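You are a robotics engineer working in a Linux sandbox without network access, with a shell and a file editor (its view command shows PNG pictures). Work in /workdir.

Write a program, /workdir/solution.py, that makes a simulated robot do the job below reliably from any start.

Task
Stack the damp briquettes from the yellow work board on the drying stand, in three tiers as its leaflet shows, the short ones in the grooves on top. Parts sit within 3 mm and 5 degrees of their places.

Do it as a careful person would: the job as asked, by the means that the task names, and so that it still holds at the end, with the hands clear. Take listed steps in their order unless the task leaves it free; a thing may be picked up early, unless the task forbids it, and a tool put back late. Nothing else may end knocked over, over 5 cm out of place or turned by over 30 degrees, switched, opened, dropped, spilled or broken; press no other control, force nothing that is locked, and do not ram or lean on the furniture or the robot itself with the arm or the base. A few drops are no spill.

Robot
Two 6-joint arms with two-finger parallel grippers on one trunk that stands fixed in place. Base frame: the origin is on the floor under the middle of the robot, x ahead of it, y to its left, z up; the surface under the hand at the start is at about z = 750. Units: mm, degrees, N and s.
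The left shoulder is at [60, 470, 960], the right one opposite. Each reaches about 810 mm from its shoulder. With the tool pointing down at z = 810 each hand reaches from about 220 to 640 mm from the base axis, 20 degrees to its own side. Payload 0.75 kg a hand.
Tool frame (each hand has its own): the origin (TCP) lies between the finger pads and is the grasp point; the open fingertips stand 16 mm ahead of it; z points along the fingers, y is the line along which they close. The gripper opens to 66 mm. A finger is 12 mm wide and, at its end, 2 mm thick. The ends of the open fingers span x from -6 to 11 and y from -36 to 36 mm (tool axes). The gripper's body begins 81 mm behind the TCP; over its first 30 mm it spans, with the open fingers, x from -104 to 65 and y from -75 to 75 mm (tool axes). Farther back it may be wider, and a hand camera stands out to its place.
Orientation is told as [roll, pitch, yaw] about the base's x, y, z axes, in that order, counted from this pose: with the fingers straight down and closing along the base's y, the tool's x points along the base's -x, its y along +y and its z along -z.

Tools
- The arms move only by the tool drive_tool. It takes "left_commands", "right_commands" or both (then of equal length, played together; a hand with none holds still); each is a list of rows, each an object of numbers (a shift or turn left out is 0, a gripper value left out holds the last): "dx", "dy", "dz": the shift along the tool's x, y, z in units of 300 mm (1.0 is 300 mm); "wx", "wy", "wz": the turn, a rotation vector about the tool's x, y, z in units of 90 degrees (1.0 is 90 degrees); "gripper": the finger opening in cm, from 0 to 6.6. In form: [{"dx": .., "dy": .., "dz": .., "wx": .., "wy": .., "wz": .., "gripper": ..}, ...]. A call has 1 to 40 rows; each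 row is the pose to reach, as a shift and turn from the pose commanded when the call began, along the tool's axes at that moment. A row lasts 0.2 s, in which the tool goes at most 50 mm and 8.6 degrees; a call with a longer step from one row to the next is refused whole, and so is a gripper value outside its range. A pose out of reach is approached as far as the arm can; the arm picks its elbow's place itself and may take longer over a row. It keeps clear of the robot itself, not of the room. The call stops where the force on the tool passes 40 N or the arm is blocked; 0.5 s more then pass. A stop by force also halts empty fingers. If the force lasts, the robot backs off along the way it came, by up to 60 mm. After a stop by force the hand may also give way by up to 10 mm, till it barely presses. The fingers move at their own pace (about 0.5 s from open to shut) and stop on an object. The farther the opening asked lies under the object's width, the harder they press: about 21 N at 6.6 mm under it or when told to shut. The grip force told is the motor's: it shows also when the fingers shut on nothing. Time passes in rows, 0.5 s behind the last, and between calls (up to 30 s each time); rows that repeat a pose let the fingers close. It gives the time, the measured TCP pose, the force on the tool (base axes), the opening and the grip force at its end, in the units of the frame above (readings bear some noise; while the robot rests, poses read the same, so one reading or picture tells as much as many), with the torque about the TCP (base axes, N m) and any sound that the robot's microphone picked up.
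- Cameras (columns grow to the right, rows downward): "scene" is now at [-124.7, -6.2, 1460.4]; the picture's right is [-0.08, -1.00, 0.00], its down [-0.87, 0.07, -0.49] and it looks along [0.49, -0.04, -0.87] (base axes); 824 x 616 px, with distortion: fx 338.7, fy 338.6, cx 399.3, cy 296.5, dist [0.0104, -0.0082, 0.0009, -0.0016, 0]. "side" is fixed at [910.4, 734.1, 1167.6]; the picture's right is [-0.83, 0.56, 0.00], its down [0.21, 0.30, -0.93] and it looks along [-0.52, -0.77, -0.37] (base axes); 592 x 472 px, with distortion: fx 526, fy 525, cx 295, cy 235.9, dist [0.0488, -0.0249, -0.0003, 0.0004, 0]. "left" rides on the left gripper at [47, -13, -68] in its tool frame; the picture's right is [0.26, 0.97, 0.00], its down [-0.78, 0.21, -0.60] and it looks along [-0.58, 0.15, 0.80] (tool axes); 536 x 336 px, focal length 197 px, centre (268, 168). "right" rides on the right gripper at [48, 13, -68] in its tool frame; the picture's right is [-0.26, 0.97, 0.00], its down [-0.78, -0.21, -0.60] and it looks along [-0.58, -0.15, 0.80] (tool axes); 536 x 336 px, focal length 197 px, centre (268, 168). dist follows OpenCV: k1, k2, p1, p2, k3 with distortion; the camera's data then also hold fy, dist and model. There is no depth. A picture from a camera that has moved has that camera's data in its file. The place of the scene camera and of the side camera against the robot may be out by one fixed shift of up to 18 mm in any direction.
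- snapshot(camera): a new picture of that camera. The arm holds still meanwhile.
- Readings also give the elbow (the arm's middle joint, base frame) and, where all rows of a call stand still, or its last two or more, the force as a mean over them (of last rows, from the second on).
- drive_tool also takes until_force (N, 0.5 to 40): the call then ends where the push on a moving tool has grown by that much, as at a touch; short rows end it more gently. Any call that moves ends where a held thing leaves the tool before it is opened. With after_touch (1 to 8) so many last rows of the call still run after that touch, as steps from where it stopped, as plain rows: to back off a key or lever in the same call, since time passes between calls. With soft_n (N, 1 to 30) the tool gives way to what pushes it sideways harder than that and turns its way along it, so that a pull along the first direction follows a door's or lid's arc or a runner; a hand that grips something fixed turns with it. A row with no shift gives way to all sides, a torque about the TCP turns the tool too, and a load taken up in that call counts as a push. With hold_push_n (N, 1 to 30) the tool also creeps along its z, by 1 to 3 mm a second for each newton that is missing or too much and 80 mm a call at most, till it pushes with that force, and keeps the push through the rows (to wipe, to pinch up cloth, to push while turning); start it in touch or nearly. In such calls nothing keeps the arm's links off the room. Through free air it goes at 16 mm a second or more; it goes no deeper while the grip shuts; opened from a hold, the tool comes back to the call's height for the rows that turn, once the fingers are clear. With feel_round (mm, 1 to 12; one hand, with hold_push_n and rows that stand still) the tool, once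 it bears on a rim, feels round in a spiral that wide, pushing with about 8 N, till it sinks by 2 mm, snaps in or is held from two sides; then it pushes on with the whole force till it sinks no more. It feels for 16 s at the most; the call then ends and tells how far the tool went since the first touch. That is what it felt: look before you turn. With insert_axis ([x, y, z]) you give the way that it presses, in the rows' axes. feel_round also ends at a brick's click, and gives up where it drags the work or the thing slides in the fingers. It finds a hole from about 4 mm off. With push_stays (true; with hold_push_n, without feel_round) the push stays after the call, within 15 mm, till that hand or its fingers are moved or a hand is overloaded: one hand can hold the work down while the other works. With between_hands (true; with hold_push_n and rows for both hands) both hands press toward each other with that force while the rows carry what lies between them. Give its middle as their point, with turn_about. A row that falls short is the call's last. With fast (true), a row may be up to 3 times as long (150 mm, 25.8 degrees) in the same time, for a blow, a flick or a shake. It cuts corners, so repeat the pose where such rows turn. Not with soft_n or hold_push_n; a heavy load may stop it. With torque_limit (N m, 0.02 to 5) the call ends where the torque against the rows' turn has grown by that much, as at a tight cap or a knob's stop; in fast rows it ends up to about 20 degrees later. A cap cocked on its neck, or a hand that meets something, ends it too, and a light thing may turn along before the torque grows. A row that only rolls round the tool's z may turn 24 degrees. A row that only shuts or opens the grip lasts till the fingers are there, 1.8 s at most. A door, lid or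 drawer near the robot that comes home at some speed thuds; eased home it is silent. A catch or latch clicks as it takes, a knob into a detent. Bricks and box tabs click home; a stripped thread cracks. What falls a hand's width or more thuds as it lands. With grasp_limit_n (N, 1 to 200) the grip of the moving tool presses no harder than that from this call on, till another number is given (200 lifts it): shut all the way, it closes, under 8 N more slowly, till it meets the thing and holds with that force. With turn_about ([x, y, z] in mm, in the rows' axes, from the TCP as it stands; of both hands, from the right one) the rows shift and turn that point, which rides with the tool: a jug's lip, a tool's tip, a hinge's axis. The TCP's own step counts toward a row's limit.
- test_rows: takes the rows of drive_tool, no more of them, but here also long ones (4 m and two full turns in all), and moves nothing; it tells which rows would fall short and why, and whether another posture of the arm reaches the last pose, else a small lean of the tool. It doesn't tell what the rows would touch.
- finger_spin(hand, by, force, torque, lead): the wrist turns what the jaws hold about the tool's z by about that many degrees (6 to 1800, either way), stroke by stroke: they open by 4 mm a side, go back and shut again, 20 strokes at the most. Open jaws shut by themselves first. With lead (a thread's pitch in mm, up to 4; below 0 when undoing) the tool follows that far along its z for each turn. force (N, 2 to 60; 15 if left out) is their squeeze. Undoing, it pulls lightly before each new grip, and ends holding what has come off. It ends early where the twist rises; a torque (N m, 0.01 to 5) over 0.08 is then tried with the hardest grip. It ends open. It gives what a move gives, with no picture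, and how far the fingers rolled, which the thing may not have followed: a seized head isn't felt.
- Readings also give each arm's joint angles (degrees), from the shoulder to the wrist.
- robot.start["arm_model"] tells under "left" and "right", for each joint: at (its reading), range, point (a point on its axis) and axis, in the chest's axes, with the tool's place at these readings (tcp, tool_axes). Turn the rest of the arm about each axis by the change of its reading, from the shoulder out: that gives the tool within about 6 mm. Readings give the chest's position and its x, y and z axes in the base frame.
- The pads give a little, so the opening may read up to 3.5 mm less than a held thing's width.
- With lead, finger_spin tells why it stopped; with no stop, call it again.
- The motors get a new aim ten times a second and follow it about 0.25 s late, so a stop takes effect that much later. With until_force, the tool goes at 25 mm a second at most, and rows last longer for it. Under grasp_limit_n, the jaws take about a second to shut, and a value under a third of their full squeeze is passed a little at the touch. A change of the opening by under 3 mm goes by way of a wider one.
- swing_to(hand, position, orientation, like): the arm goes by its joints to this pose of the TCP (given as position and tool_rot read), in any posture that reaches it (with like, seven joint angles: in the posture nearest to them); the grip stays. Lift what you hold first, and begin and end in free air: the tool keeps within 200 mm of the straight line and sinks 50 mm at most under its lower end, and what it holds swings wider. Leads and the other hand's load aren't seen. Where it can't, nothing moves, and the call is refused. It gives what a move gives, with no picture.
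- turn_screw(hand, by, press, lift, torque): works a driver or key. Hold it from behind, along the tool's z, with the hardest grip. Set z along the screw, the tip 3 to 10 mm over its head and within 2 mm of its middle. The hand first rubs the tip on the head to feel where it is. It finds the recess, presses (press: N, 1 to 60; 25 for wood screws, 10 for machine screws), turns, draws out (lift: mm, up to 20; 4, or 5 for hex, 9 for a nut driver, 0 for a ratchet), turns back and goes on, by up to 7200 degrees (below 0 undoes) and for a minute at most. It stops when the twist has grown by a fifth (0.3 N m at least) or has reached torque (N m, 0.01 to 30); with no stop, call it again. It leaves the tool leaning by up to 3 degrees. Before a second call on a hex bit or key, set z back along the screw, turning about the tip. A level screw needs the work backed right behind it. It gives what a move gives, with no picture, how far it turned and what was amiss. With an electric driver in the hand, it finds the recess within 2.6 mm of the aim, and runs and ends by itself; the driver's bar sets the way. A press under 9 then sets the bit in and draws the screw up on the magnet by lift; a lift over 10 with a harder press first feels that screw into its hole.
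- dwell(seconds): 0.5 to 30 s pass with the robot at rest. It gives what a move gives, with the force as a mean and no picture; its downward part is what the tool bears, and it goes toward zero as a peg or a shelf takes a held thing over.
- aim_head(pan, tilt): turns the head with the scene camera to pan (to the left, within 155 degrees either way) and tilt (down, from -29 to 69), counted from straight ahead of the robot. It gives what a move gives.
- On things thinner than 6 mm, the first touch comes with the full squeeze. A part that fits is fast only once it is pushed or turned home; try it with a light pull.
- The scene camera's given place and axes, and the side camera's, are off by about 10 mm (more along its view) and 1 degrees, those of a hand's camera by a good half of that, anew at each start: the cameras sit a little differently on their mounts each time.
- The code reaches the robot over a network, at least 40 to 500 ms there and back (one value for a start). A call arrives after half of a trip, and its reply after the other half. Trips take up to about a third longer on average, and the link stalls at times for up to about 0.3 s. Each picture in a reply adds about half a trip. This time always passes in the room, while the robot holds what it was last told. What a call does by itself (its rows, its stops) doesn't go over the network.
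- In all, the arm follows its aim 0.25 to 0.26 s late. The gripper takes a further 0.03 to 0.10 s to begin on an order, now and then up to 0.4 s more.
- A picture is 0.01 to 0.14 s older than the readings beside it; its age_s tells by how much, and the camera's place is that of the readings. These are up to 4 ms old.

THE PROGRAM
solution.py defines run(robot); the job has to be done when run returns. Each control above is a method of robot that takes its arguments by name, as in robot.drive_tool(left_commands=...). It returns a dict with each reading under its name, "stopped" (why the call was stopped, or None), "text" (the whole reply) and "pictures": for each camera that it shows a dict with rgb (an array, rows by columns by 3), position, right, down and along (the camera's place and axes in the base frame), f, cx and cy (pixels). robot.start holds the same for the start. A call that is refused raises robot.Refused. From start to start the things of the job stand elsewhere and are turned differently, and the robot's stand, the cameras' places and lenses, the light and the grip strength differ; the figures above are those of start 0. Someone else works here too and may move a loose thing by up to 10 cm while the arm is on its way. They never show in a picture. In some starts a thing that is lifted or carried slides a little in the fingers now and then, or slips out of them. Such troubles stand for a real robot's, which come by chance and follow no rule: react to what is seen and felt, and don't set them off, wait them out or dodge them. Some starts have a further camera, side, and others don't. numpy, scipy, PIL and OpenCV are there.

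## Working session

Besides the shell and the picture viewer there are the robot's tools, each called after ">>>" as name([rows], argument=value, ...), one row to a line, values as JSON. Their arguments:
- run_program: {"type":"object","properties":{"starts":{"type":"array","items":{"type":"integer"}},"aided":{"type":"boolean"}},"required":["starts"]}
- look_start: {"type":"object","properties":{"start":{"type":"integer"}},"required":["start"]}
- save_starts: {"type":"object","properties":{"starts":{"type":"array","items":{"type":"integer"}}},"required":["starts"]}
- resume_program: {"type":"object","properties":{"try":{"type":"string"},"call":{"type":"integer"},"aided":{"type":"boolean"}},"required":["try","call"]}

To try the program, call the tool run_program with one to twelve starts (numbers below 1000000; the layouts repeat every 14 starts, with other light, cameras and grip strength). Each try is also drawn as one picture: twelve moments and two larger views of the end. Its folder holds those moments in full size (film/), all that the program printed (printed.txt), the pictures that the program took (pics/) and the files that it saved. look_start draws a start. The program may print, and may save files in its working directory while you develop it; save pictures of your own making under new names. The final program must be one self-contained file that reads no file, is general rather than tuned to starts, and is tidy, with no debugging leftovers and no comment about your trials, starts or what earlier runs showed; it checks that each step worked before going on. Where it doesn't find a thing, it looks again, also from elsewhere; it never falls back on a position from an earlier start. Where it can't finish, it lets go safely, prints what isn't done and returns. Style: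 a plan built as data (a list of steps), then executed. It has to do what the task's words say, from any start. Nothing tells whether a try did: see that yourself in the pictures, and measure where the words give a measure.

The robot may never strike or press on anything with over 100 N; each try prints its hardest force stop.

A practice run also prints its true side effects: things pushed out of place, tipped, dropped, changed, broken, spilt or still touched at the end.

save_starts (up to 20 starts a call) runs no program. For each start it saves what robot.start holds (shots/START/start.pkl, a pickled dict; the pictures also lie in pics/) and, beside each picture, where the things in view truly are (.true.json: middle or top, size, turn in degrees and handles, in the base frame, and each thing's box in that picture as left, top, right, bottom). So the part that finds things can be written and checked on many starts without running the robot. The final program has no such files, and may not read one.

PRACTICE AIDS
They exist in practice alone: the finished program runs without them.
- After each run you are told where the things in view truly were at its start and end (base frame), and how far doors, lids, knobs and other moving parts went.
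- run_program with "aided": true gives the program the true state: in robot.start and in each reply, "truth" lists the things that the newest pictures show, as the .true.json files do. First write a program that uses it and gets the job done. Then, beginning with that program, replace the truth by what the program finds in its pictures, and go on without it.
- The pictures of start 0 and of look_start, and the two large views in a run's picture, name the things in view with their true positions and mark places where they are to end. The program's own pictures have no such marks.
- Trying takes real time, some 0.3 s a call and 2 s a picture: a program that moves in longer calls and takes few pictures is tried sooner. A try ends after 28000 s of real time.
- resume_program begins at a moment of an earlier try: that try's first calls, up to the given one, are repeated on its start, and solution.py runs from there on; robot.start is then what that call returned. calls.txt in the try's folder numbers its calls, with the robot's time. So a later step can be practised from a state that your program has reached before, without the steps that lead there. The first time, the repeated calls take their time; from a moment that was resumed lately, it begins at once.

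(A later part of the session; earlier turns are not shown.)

```bash
cd /workdir && ls -la . src tmp runs && cat src/a_geom.py src/b_shapes.py
```

```text
.:
total 48
drwxr-xr-x  8 agent agent 4096 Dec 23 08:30 .
drwxr-xr-x 22 root  root  4096 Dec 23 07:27 ..
drwxr-xr-x  2 agent agent 4096 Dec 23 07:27 pics
drwxr-xr-x 19 agent agent 4096 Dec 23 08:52 runs
drwxr-xr-x 16 agent agent 4096 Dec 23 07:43 shots
-rw-r--r--  1 agent agent 8961 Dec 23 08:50 solution.py
drwxr-xr-x  2 agent agent 4096 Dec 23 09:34 src
drwxr-xr-x  3 agent agent 4096 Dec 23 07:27 start0
drwxr-xr-x  2 agent agent 4096 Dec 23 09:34 tmp

runs:
total 76
drwxr-xr-x 19 agent agent 4096 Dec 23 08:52 .
drwxr-xr-x  8 agent agent 4096 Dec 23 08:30 ..
drwxr-xr-x  3 agent agent 4096 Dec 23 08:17 002_start9
drwxr-xr-x  4 agent agent 4096 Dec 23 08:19 003_start0
drwxr-xr-x  4 agent agent 4096 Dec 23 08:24 004_start0
drwxr-xr-x  4 agent agent 4096 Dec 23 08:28 005_start13
drwxr-xr-x  4 agent agent 4096 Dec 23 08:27 005_start2
drwxr-xr-x  4 agent agent 4096 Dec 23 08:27 005_start4
drwxr-xr-x  4 agent agent 4096 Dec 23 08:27 005_start7
drwxr-xr-x  4 agent agent 4096 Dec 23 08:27 005_start8
drwxr-xr-x  4 agent agent 4096 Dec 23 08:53 006_start0
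drwxr-xr-x  4 agent agent 4096 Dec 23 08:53 006_start1
drwxr-xr-x  4 agent agent 4096 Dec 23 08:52 006_start10
drwxr-xr-x  4 agent agent 4096 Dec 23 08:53 006_start11
drwxr-xr-x  4 agent agent 4096 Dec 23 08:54 006_start12
drwxr-xr-x  4 agent agent 4096 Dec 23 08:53 006_start3
drwxr-xr-x  4 agent agent 4096 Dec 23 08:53 006_start5
drwxr-xr-x  4 agent agent 4096 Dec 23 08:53 006_start6
drwxr-xr-x  4 agent agent 4096 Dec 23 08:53 006_start9

src:
total 60
drwxr-xr-x 2 agent agent  4096 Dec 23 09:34 .
drwxr-xr-x 8 agent agent  4096 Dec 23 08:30 ..
-rw-r--r-- 1 agent agent  5744 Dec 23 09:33 a_geom.py
-rw-r--r-- 1 agent agent  2897 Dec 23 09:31 b_shapes.py
-rw-r--r-- 1 agent agent  4175 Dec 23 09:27 c2_search.py
-rw-r--r-- 1 agent agent 13161 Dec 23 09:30 c_view.py
-rw-r--r-- 1 agent agent  2170 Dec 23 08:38 d_arm.py
-rw-r--r-- 1 agent agent 10655 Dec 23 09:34 e_world.py

tmp:
total 32752
drwxr-xr-x 2 agent agent     4096 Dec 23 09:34 .
drwxr-xr-x 8 agent agent     4096 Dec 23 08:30 ..
-rw-r--r-- 1 agent agent     1004 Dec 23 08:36 D.pkl
-rw-r--r-- 1 agent agent     2174 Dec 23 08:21 base.py
-rw-r--r-- 1 agent agent     2992 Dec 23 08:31 cald.py
-rw-r--r-- 1 agent agent     2816 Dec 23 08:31 calf.py
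-rw-r--r-- 1 agent agent     5258 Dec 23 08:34 dims.py
-rw-r--r-- 1 agent agent     1751 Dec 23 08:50 exp1.py
-rw-r--r-- 1 agent agent      806 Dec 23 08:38 fr.py
-rw-r--r-- 1 agent agent      762 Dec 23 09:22 fr2.py
-rw-r--r-- 1 agent agent      956 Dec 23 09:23 fr3.py
-rw-r--r-- 1 agent agent    52957 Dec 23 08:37 kin.pkl
-rw-r--r-- 1 agent agent      860 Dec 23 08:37 kin.py
-rw-r--r-- 1 agent agent     1081 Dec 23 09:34 kin2.py
-rw-r--r-- 1 agent agent  1034243 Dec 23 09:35 m1.png
-rw-r--r-- 1 agent agent   717821 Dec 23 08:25 m2.png
-rw-r--r-- 1 agent agent   826286 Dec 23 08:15 m3.png
-rw-r--r-- 1 agent agent      493 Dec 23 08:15 mont.py
-rw-r--r-- 1 agent agent     1497 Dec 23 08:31 mounts.pkl
-rw-r--r-- 1 agent agent      974 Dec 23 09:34 o1.txt
-rw-r--r-- 1 agent agent      898 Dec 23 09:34 o2.txt
-rw-r--r-- 1 agent agent      969 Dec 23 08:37 obs.py
-rw-r--r-- 1 agent agent     1036 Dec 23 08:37 obs2.py
-rw-r--r-- 1 agent agent    10522 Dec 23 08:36 poses.pkl
-rw-r--r-- 1 agent agent     2390 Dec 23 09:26 scene_poses.pkl
-rw-r--r-- 1 agent agent 21326316 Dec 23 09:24 surveys.pkl
-rw-r--r-- 1 agent agent     2148 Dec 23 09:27 sv.py
-rw-r--r-- 1 agent agent      540 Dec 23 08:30 t1.py
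-rw-r--r-- 1 agent agent     1316 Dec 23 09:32 t2.py
-rw-r--r-- 1 agent agent      849 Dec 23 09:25 t3.py
-rw-r--r-- 1 agent agent      392 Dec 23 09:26 t4.py
-rw-r--r-- 1 agent agent     2755 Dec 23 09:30 t5.py
-rw-r--r-- 1 agent agent      631 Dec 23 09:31 t6.py
-rw-r--r-- 1 agent agent  9445055 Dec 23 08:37 two.pkl
import itertools
from collections import namedtuple

import cv2
import numpy as np
from scipy.spatial.transform import Rotation

# ---------------------------------------------------------------- poses (4 x 4, mm)

X, Y, Z = np.eye(3)
DOWN = np.diag([-1.0, 1.0, -1.0])     # the tool's axes with the fingers straight down


def pose(position=(0, 0, 0), axes=None):
    T = np.eye(4)
    T[:3, 3] = position
    if axes is not None:
        T[:3, :3] = axes
    return T


def turn(axis, degrees):
    return Rotation.from_rotvec(np.asarray(axis, float) * degrees, degrees=True).as_matrix()


def turn_of(axes):
    """The rotation vector of a rotation matrix, in degrees."""
    return Rotation.from_matrix(axes).as_rotvec(degrees=True)


def inverse(T):
    return pose(-T[:3, :3].T @ T[:3, 3], T[:3, :3].T)


def apply(T, points):
    return np.asarray(points, float) @ T[:3, :3].T + T[:3, 3]


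def shifted(T, by):
    return pose(T[:3, 3] + by, T[:3, :3])


def step_pose(step):
    """The pose of a step: a shift in mm and a rotation vector in degrees."""
    return pose(step[:3], turn(step[3:], 1))


def step_of(T):
    return np.r_[T[:3, 3], turn_of(T[:3, :3])]


def unit(v):
    return v / (np.linalg.norm(v, axis=-1, keepdims=True) + 1e-12)


def size(v):
    return float(np.linalg.norm(v))


def heading(T):
    """The direction of a pose's x axis seen from above, in degrees."""
    return float(np.degrees(np.arctan2(T[1, 0], T[0, 0])))


# ---------------------------------------------------------------- shapes

NOTHING, WOOD, PEG, BLUE, COAL, YELLOW, ORANGE, FINGER, WHITE = range(9)


class Solid:
    """A convex piece, lofted through rings of corners, with points along its edges."""

    def __init__(self, rings, material, smooth=False, spacing=2.5):
        rings = np.asarray(rings, float)
        levels, n = rings.shape[:2]
        self.material, self.corners = material, rings.reshape(-1, 3)
        middle = self.corners.mean(0)

        def plane(face):
            centre = face.mean(0)
            normal = unit(np.cross(face - centre, np.roll(face, -1, 0) - centre).sum(0))
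            normal *= np.sign(normal @ (centre - middle))
            return np.r_[normal, normal @ centre]

        caps = [plane(rings[0]), plane(rings[-1])]
        sides = [[plane(np.array([rings[k, i - 1], rings[k, i], rings[k + 1, i], rings[k + 1, i - 1]]))
                  for i in range(n)] for k in range(levels - 1)]
        self.planes = np.array(caps + sum(sides, []))
        bands = [[caps[0]] * n] + sides + [[caps[1]] * n]
        edges = [(rings[k, i - 1], rings[k, i], bands[k][i], bands[k + 1][i])
                 for k in range(levels) for i in range(n)]
        edges += [(rings[k, i], rings[k + 1, i], sides[k][i], sides[k][(i + 1) % n])
                  for k in range(levels - 1) for i in range(n)]
        rows = []
        for a, b, left, right in edges:
            count = max(1, int(size(b - a) / spacing + 0.37))
            rows += [np.r_[a + (b - a) * (j + 0.5) / count, unit(b - a), left[:3], right[:3], smooth]
                     for j in range(count)]
        self.edges = np.array(rows)

    def hit(self, origin, rays):
        """How far along each ray the piece begins (inf for a miss), and on which face."""
        toward = rays @ self.planes[:, :3].T
        reach = (self.planes[:, 3] - self.planes[:, :3] @ origin) / np.where(toward == 0, 1e-12, toward)
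        entries = np.where(toward < 0, reach, -np.inf)
        face, enter = entries.argmax(1), entries.max(1)
        leave = np.where(toward >= 0, reach, np.inf).min(1)
        return np.where((enter < leave) & (enter > 0), enter, np.inf), face

    def distance(self, points):
        """A lower bound of each point's distance from the piece, below zero inside it."""
        return (points @ self.planes[:, :3].T - self.planes[:, 3]).max(1)


def box(low, high, material, spacing=2.5):
    (a, b, c), (d, e, f) = low, high
    return Solid([[(a, b, z), (d, b, z), (d, e, z), (a, e, z)] for z in (c, f)], material, spacing=spacing)


def lathe(profile, material, place, n):
    """A round piece about the z axis of place, from (height, radius) pairs."""
    angles = (np.arange(n) + 0.5) * 2 * np.pi / n
    rings = [apply(place, np.c_[r * np.cos(angles), r * np.sin(angles), np.full(n, z)]) for z, r in profile]
    return Solid(rings, material, smooth=True)


class Shape:
    def __init__(self, name, solids):
        self.name, self.solids = name, solids
        self.edges = np.vstack([s.edges for s in solids])
        self.corners = np.vstack([s.corners for s in solids])
        self.hull = box(self.corners.min(0) - 0.1, self.corners.max(0) + 0.1, NOTHING, spacing=1e4)
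        self.probes = self.edges[::1 + len(self.edges) // 150, :3]


class Body:
    """A shape at a pose. Slack is how far a fit may move it: mm and degrees along its own axes."""

    def __init__(self, shape, place, slack=None):
        self.shape, self.pose, self.slack = shape, place, slack
        self.support, self.seen, self.spread = 0.0, 0, None
        self.place = None     # for a stacked part, its place on the stand

    @property
    def at(self):
        return self.pose[:3, 3]


def gaps(points, bodies, radii=0.0, enough=40.0):
    """How far each ball is from the nearest of these bodies, up to enough."""
    nearest, radii = np.full(len(points), enough), np.broadcast_to(radii, len(points))
    for body in bodies:
        local = (points - body.at) @ body.pose[:3, :3]
        near = np.flatnonzero(body.shape.hull.distance(local) - radii < nearest)
        for solid in body.shape.solids if len(near) else ():
            nearest[near] = np.minimum(nearest[near], solid.distance(local[near]) - radii[near])
    return nearest


# ---------------------------------------------------------------- the things of the job (mm)
# A part's x axis runs along its length. A briquette's origin is its middle, a rail's is level with its feet.

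TABLE_TOP, BOARD_TOP = 750.0, 759.0     # these two heights define the program's world frame
BOARD_HALF = np.array([174.5, 329.5])
RADIUS, NOTCH_PITCH, RAIL_GAP, FIRST_TIER, TIER, PEG_AT = 17.5, 54.0, 56.0, 28.0, 56.0, 121.0


def rail_solids(y, foot, under, top):
    """Two legs with pegs, and between them a beam with teeth."""
    solids = [box((-108, y - 7, under), (108, y + 7, top), WOOD)]
    teeth = [((x - 18.8, 0), (x + 18.8, 0), (x, 13.8)) for x in (-NOTCH_PITCH, 0, NOTCH_PITCH)]
    for end in (-1, 1):
        x = end * PEG_AT
        solids += [box((x - 13, y - 13, foot), (x + 13, y + 13, top), WOOD),
                   lathe([(0, 5.3), (11.6, 5.3), (14.9, 3.1)], PEG, pose((x, y, top)), 12)]
        teeth.append(((end * 89, 0), (end * 104.4, 0), (end * 104.4, 10.9)))
    return solids + [Solid([[(x, y + face, top + z) for x, z in tooth] for face in (-7, 7)], WOOD) for tooth in teeth]


def briquette(name, half):
    profile = [(-half, 15), (4.9 - half, 18), (half - 4.9, 18), (half, 15)]
    return Shape(name, [lathe(profile, COAL, pose(axes=turn(Y, 90)), 20)])


def finger(side):
    """A finger in the tool's axes, with its pad at y = 0. Only its first piece is exact."""
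    def ring(z, back, front, inner, outer):
        return [(front, side * inner, z), (back, side * inner, z), (back, side * outer, z), (front, side * outer, z)]

    tip, waist = ring(16, -1.1, 8.7, -0.1, 1.4), ring(-14, -12.2, 14.8, 3, 14.3)
    knee, root = ring(-38, -23, 22, 6, 30), ring(-81, -42, 22, 11, 62)
    return Shape("finger", [Solid([tip, waist], FINGER, spacing=1), Solid([waist, knee], FINGER, spacing=1e3),
                            Solid([knee, root], FINGER, spacing=1e3)])


LONG, SHORT = briquette("long briquette", 41), briquette("short briquette", 25.5)
RAIL = Shape("rail", rail_solids(0, 0, 45, TIER))
STAND = Shape("stand", [box((-139, -57, 0), (139, 57, 17), BLUE)]
              + rail_solids(-RAIL_GAP / 2, 17, 17, FIRST_TIER) + rail_solids(RAIL_GAP / 2, 17, 17, FIRST_TIER))
BOARD = Shape("board", [box((*-BOARD_HALF, TABLE_TOP - BOARD_TOP), (*BOARD_HALF, 0), YELLOW, spacing=5)])
TABLE = Shape("table", [box((-500, -900, -300), (500, 900, 0), ORANGE, spacing=1e4)])
LEAFLET = Shape("leaflet", [box((0, -214, 0), (191, 214, 4), NOTHING, spacing=1e4),
                            Solid([[(0, y, 0), (25, y, 0), (158, y, 268), (151, y, 268)] for y in (-214, 214)],
                                  NOTHING, spacing=1e4)])
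BIN = Shape("bin", [box((-220, -160, 0), (240, 160, 100), NOTHING, spacing=1e4)])
PLATFORM = Shape("robot's platform", [box((-400, -700, 700), (170, 700, 850), NOTHING, spacing=1e4)])
FINGERS = {side: finger(side) for side in (-1, 1)}
```

```bash
cd /workdir && cat src/c_view.py src/c2_search.py
```

```text
# ---------------------------------------------------------------- pictures, and fitting shapes to them

TINT = np.array([(0, 0), (0.05, 0.13), (0.19, 0.12), (-0.11, -0.20), (-0.02, -0.01),    # each material's
                 (0.07, 0.28), (0.40, 0.11), (0.02, 0.0)])                              # (r - g, g - b) / brightness


def tint_of(rgb):
    total = rgb.sum(-1, keepdims=True) + 25
    return (rgb[..., :2] - rgb[..., 1:]) / total


class View:
    """A picture without distortion, and the pose of its camera (x right, y down, z ahead)."""

    def __init__(self, picture):
        rgb = np.asarray(picture["rgb"], np.float32)
        self.f = np.array([picture["f"], picture.get("fy", picture["f"])], float)
        self.centre = np.array([picture["cx"], picture["cy"]], float) - 0.5
        if picture.get("dist") is not None:
            K = np.array([[self.f[0], 0, self.centre[0]], [0, self.f[1], self.centre[1]], [0, 0, 1]])
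            rgb = cv2.undistort(rgb, K, np.asarray(picture["dist"], float))
        self.rgb = cv2.GaussianBlur(rgb, (0, 0), 0.7)
        self.limits = np.array(rgb.shape[1::-1]) - 1
        axes = Rotation.from_matrix(np.array([picture[k] for k in ("right", "down", "along")]).T)
        self.pose = pose(picture["position"], axes.as_matrix())

    def project(self, points):
        local = apply(inverse(self.pose), points)
        return local[..., :2] / np.maximum(local[..., 2:], 1.0) * self.f + self.centre

    def rays(self, pixels):
        flat = (np.asarray(pixels, float) - self.centre) / self.f
        return unit(np.c_[flat, np.ones(len(flat))]) @ self.pose[:3, :3].T

    def shows(self, pixels, border=0):
        return ((pixels >= border) & (pixels <= self.limits - border)).all(-1)

    def sample(self, image, pixels):
        pixels = pixels.astype(np.float32)
        return cv2.remap(image, pixels[..., 0], pixels[..., 1], cv2.INTER_LINEAR, borderMode=cv2.BORDER_REPLICATE)

    def onto(self, pixels, height):
        """The points at that height which show at these pixels."""
        rays = self.rays(pixels)
        return self.pose[:3, 3] + rays * (height - self.pose[2, 3]) / rays[:, 2:]

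    def likeness(self, material):
        """For each pixel, from -1 to 1: does it show this material? WHITE and COAL differ in brightness."""
        tint, light = tint_of(self.rgb), self.rgb.max(-1) / np.percentile(self.rgb.max(-1), 90)
        rivals = {BLUE, YELLOW, ORANGE} if material == COAL else {BLUE, YELLOW, ORANGE, WOOD, COAL}
        own = COAL if material == WHITE else material
        gaps = [np.linalg.norm(tint - TINT[m], axis=-1) for m in [own] + list(rivals - {own})]
        like = np.clip((np.min(gaps[1:], axis=0) - gaps[0]) / 0.04 + (material == COAL) * 0.8, -1, 1)
        if own == COAL:
            like = np.minimum(like, np.clip((light - 0.5) * (12 if material == WHITE else -12), -1, 1))
        return like.astype(np.float32)

    def outline(self, shape, place, border=4):
        """The patch of pixels that a shape would cover, and the column and row where the patch begins."""
        pieces = [np.clip(self.project(apply(place, s.corners)), -600, 1400) for s in shape.solids]
        low = np.floor(np.vstack(pieces).min(0)).astype(int) - border
        patch = np.zeros(np.ceil(np.vstack(pieces).max(0) - low).astype(int)[::-1] + border + 1, np.uint8)
        for corners in pieces:
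            cv2.fillConvexPoly(patch, cv2.convexHull(np.round((corners - low) * 8).astype(np.int32)), 1, shift=3)
        return cv2.erode(patch, np.ones((2, 2), np.uint8)), low

    def cast(self, bodies, pixels):
        """What the bodies would show at these pixels: distance, material, face normal, body number."""
        rays, n = self.rays(pixels), len(pixels)
        distance, material = np.full(n, np.inf), np.zeros(n, int)
        normal, owner = np.zeros((n, 3)), np.full(n, -1)
        for number, body in enumerate(bodies):
            axes = body.pose[:3, :3]
            origin, local = (self.pose[:3, 3] - body.at) @ axes, rays @ axes
            hull = body.shape.hull
            near = np.arange(n)
            if hull.distance(origin[None])[0] > 0:
                near = np.flatnonzero(hull.hit(origin, local)[0] < distance)
            for solid in body.shape.solids if len(near) else ():
                reach, face = solid.hit(origin, local[near])
                first = reach < distance[near]
                i = near[first]
                distance[i], material[i], owner[i] = reach[first], solid.material, number
                normal[i] = solid.planes[face[first], :3] @ axes.T
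        return distance, material, normal, owner


Edges = namedtuple("Edges", "body row point pixel across sides")


def visible_edges(view, bodies, wanted, pitch=4):
    """Points on those edges of the wanted bodies that should show in the picture."""
    eye, found = view.pose[:3, 3], []
    for number, body in enumerate(bodies):
        if body not in wanted:
            continue
        edges = body.shape.edges
        sight = apply(inverse(body.pose), eye) - edges[:, :3]
        left, right = (sight * edges[:, 6:9]).sum(1) > 0, (sight * edges[:, 9:12]).sum(1) > 0
        rows = np.flatnonzero(np.where(edges[:, 12] > 0, left != right, left | right))
        points = apply(body.pose, edges[rows, :3])
        pixels = view.project(points)
        along = view.project(points + 0.5 * edges[rows, 3:6] @ body.pose[:3, :3].T) - pixels
        across = unit(along)[:, ::-1] * (1, -1)
        good = view.shows(pixels, 3) & ((points - eye) @ view.pose[:3, 2] > 15)
        slant = np.round(np.arctan2(along[:, 1], along[:, 0]) % np.pi / 0.8)
        cells = np.round(pixels / pitch) @ (8.0, 8000.0) + slant
        keep = np.flatnonzero(good)[np.unique(cells[good], return_index=True)[1]]
        found.append((np.full(len(keep), number), rows[keep], points[keep], pixels[keep], across[keep]))
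    number, rows, points, pixels, across = (np.concatenate(column) for column in zip(*found))
    probes = pixels[:, None] + across[:, None] * np.array([-2.5, -0.6, 0.6, 2.5])[:, None]
    distance, material, normal, owner = (a.reshape(len(pixels), 4, *a.shape[1:])
                                         for a in view.cast(bodies, probes.reshape(-1, 2)))
    own_distance = np.linalg.norm(points - eye, axis=1)[:, None]
    hidden = (distance < own_distance - 8 - own_distance / 50)[:, 1:3]
    own = ((owner == number[:, None])[:, 1:3] & ~hidden).any(1) & ~hidden.any(1)
    plain = (material[:, 0] == material[:, 1]) & (material[:, 2] == material[:, 3])
    sides = material[:, 1:3]
    crease = (sides == WOOD).all(1) & ((normal[:, 1] * normal[:, 2]).sum(1) < 0.9)
    of_finger = np.array([b.shape.solids[0].material == FINGER for b in bodies])[number]
    usable = np.where(of_finger, (sides == FINGER).any(1), ~np.isin(sides, (NOTHING, FINGER)).any(1))
    keep = own & plain & usable & ((sides[:, 0] != sides[:, 1]) | crease)
    return Edges(number[keep], rows[keep], points[keep], pixels[keep], across[keep], sides[keep])


def edge_evidence(view, edges, span):
    """Across each edge point: how much each pixel looks like that edge, and where the edge then lies."""
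    offsets = np.arange(-span - 3, span + 4)
    pixels = edges.pixel[:, None] + edges.across[:, None] * offsets[:, None]
    rgb = view.sample(view.rgb, pixels)
    tint, light = tint_of(rgb), np.log(rgb.sum(-1) + 30)

    def rise(a):
        return (a[:, 4:-2] + a[:, 5:-1] - a[:, 2:-4] - a[:, 1:-5]) / 2

    before, after = edges.sides.T
    expected = TINT[after] - TINT[before]
    strength = (rise(tint) * expected[:, None]).sum(-1) / ((expected ** 2).sum(1)[:, None] + 1e-9)
    middle = (tint[:, 5:-1] + tint[:, 1:-5] - (TINT[after] + TINT[before])[:, None]) / 2
    strength *= np.exp(-(middle ** 2).sum(-1) / (2 * 0.11 ** 2))
    crease, finger = before == after, (edges.sides == FINGER).any(1)
    strength[crease] = np.minimum(np.abs(rise(light))[crease] * 1.5, 0.35)
    if finger.any():
        first = (before == FINGER)[:, None]
        inner = np.where(first, rgb[:, :-6].max(-1), rgb[:, 6:].max(-1))
        strength[finger] = (rise(light) * np.where(first, 0.9, -0.9) * np.clip((100 - inner) / 40, 0, 1))[finger]
    strength = np.tanh(np.maximum(strength, 0) * 1.5) * view.shows(pixels, 1)[:, 3:-3]

    contrast = rgb[:, 6:] - rgb[:, :-6]
    slopes = np.stack([((rgb[:, k + 1:rgb.shape[1] - 5 + k] - rgb[:, k:rgb.shape[1] - 6 + k]) * contrast).sum(-1)
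                       for k in range(6)], -1)
    slopes = np.maximum(slopes, 0) ** 2 + 1e-6
    exact = offsets[3:-3] + slopes @ (np.arange(6) - 2.5) / slopes.sum(-1)
    return strength, exact


def pixel_rates(view, edges, frame):
    """How far each edge point moves across itself for each mm and degree of a step in that frame."""
    local = apply(inverse(view.pose), edges.point)
    lateral = edges.across * view.f / local[:, 2:]
    pull = np.c_[lateral, -(lateral * local[:, :2]).sum(1) / local[:, 2]] @ view.pose[:3, :3].T @ frame[:3, :3]
    return np.c_[pull, np.radians(np.cross(apply(inverse(frame), edges.point), pull))]


def best_guess(strength, rates, span, tries=1500):
    """The step (in standard deviations), of many drawn at random, that lays the most edge points on edges."""
    rng, lines = np.random.default_rng(0), np.arange(len(rates))[:, None]
    mean = np.zeros(6)
    for shrink, blur in ((1.0, max(3.0, span / 7)), (0.4, max(2.0, span / 14)), (0.15, 1.2)):
        wide = cv2.GaussianBlur(strength.astype(np.float32), (0, 1), blur)
        steps = mean + shrink * rng.standard_normal((tries, 6))
        steps[0] = mean
        index = np.round(rates @ steps.T).astype(int) + span
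        score = (wide[lines, np.clip(index, 0, 2 * span)] * (np.abs(index - span) <= span)).mean(0)
        mean = steps[np.argmax(score * np.exp(-0.01 * (steps ** 2).sum(1)))]
    return mean


def fit(view, bodies, wanted, doubt=None, pivot=None, riders=(), spans=(14, 6, 4)):
    """Move the camera and the wanted bodies that have slack till their edges match the picture.

    The camera steps in the frame pivot, as far as the covariance doubt allows, and the riders go with it.
    Each wanted body is told the share of its edge points that found an edge.
    Returns the camera's step and its covariance."""
    movers = [b for b in wanted if b.slack is not None]
    roots = [np.zeros((6, 6)) if doubt is None else np.linalg.cholesky(doubt + 1e-8 * np.eye(6))]
    roots += [np.diag(b.slack) for b in movers]
    total, normal = np.zeros(6 * len(roots)), np.eye(6 * len(roots))
    pivot = view.pose if pivot is None else pivot
    for body in wanted:
        body.support, body.seen = 0.0, 0
    for span in spans:
        edges = visible_edges(view, bodies, wanted)
        if len(edges.body) < 6:
            break
        strength, exact = edge_evidence(view, edges, span)
        rides = np.isin(edges.body, [bodies.index(b) for b in riders])
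        rates = [-pixel_rates(view, edges, pivot) * ~rides[:, None]]
        rates += [pixel_rates(view, edges, b.pose) * (edges.body == bodies.index(b))[:, None] for b in movers]
        rates, step = np.hstack([r @ root for r, root in zip(rates, roots)]), np.zeros(len(total))
        for block in range(0, len(total), 6) if span > 8 else ():
            part = slice(block, block + 6)
            rows = np.flatnonzero(np.abs(rates[:, part]).sum(1) > 0.3)
            if len(rows) > 5:
                moved = np.round(rates[rows] @ step).astype(int)[:, None] + np.arange(2 * span + 1)
                seen = np.take_along_axis(strength[rows], np.clip(moved, 0, 2 * span), 1)
                step[part] = best_guess(seen, rates[rows, part], span)
        offsets, lines = np.arange(-span, span + 1), np.arange(len(rates))
        for width in (3.5, 2.5, 2.0, 1.5) if span > 4 else (2.0, 1.5, 1.2):
            predicted = rates @ step
            pick = (strength ** 2 * np.exp(-(offsets - predicted[:, None]) ** 2 / (8 * width ** 2))).argmax(1)
            wish, trust = exact[lines, pick], strength[lines, pick]
            weight = trust ** 2 / (1 + ((wish - predicted) / width) ** 2) ** 2 / 4
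            normal = rates.T @ (rates * weight[:, None]) + np.eye(len(total))
            step = np.linalg.solve(normal, rates.T @ (weight * wish) - total)
        total += step
        carried = pivot @ step_pose(roots[0] @ step[:6]) @ inverse(pivot)
        view.pose, pivot = carried @ view.pose, carried @ pivot
        for body in riders:
            body.pose = carried @ body.pose
        for k, body in enumerate(movers, 1):
            body.pose = body.pose @ step_pose(roots[k] @ step[6 * k:6 * k + 6])
        matched = (trust > 0.3) & (np.abs(wish - rates @ step) < 2)
        for body in wanted:
            own = (edges.body == bodies.index(body)) & (edges.sides[:, 0] != edges.sides[:, 1])
            body.seen = int(own.sum())
            body.support = float(matched[own].mean()) if body.seen else 0.0
    left = np.linalg.inv(normal)
    for k, body in enumerate(movers, 1):
        body.spread = body.slack * np.sqrt(np.diag(left)[6 * k:6 * k + 6])
    return roots[0] @ total[:6], roots[0] @ left[:6, :6] @ roots[0].T


# ---------------------------------------------------------------- searching a picture for shapes

Find = namedtuple("Find", "score fill crowd shape pose")


def window(image, low, shape):
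    """A part of an image, filled up with zeros where it sticks out."""
    move = np.float32([[1, 0, -low[0]], [0, 1, -low[1]]])
    return cv2.warpAffine(image, move, (int(shape[1]), int(shape[0])), flags=cv2.INTER_NEAREST)


def blank(view, image, body, grow=1):
    """Count the pixels of a body as unknown."""
    patch, low = view.outline(body.shape, body.pose)
    image[window(cv2.dilate(patch, None, iterations=grow), -low, image.shape) > 0] = 0


class Template:
    """The outline of a shape at a pose, to be slid over the picture by up to reach mm."""

    def __init__(self, view, shape, place, reach):
        self.view, self.shape, self.pose = view, shape, place
        self.middle = apply(place, shape.corners.mean(0))
        steps = view.project(self.middle + np.array([0 * X, X, Y]))
        steps = steps[1:] - steps[0]
        self.slide = np.ceil(reach * np.abs(steps).max(0)).astype(int).clip(1, 150)
        self.pixel_area = (size(self.middle - view.pose[:3, 3]) / view.f[0]) ** 2
        inside, self.low = view.outline(shape, place)
        self.inside = inside.astype(np.float32)
        self.rim = cv2.dilate(self.inside, None, iterations=2) - self.inside

    def best(self, image):
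        height, width = self.inside.shape
        area = window(image, self.low - self.slide, (height, width) + 2 * self.slide[::-1])
        _, score, _, (column, row) = cv2.minMaxLoc(cv2.matchTemplate(area, self.inside - self.rim, cv2.TM_CCORR))
        under = area[row:row + height, column:column + width]
        fill, crowd = ((under * part).sum() / (part.sum() + 1) for part in (self.inside, self.rim))
        pixel = self.view.project(self.middle) + (column, row) - self.slide
        moved = self.view.onto(pixel[None], self.middle[2])[0] - self.middle
        return Find(score * self.pixel_area, fill, crowd, self.shape, shifted(self.pose, moved))


def search(view, image, guesses, reach, least_fill):
    """Explain what the image marks by shapes near the guesses (shape, pose), the best match first."""
    templates = [Template(view, shape, place, reach) for shape, place in guesses]
    found, before = [], -1
    while templates and len(found) > before:
        before, scores = len(found), np.array([t.best(image).score for t in templates])
        while scores.max() > 0:
            k = scores.argmax()
            find = templates[k].best(image)
            if find.score < scores[k] - 1e-3:
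                scores[k] = find.score
            elif find.fill < least_fill or find.crowd > 0:
                scores[k] = 0
            else:
                found.append(Template(view, find.shape, find.pose, 8).best(image))
                blank(view, image, found[-1])
    return found


def blob_middles(view, image, height):
    """The middles of the patches that the image marks, at that height, the largest first."""
    marked = cv2.morphologyEx((image > 0).astype(np.uint8), cv2.MORPH_CLOSE, np.ones((9, 9), np.uint8))
    _, _, stats, middles = cv2.connectedComponentsWithStats(cv2.erode(marked, None))
    order = 1 + np.argsort(-stats[1:, cv2.CC_STAT_AREA])
    return view.onto(middles[order], height)


def find_one(view, image, shape, height, headings, near, within):
    """The best match of a large flat-standing shape to one of the largest marked patches near a point."""
    finds, lift = [], shape.corners.mean(0)
    for middle in [m for m in blob_middles(view, image, height + lift[2]) if size(m[:2] - near[:2]) < within][:3]:
        places = [pose(middle - turn(Z, a) @ lift, turn(Z, a)) for a in headings]
        find = max((Template(view, shape, p, 60).best(image) for p in places), key=lambda f: f.score)
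        for spread in (6, 2):
            places = [find.pose @ pose(axes=turn(Z, a)) for a in np.linspace(-spread, spread, 5)]
            find = max((Template(view, shape, p, 20).best(image) for p in places), key=lambda f: f.score)
        finds.append(find)
    return max(finds, key=lambda f: f.score, default=None)
```

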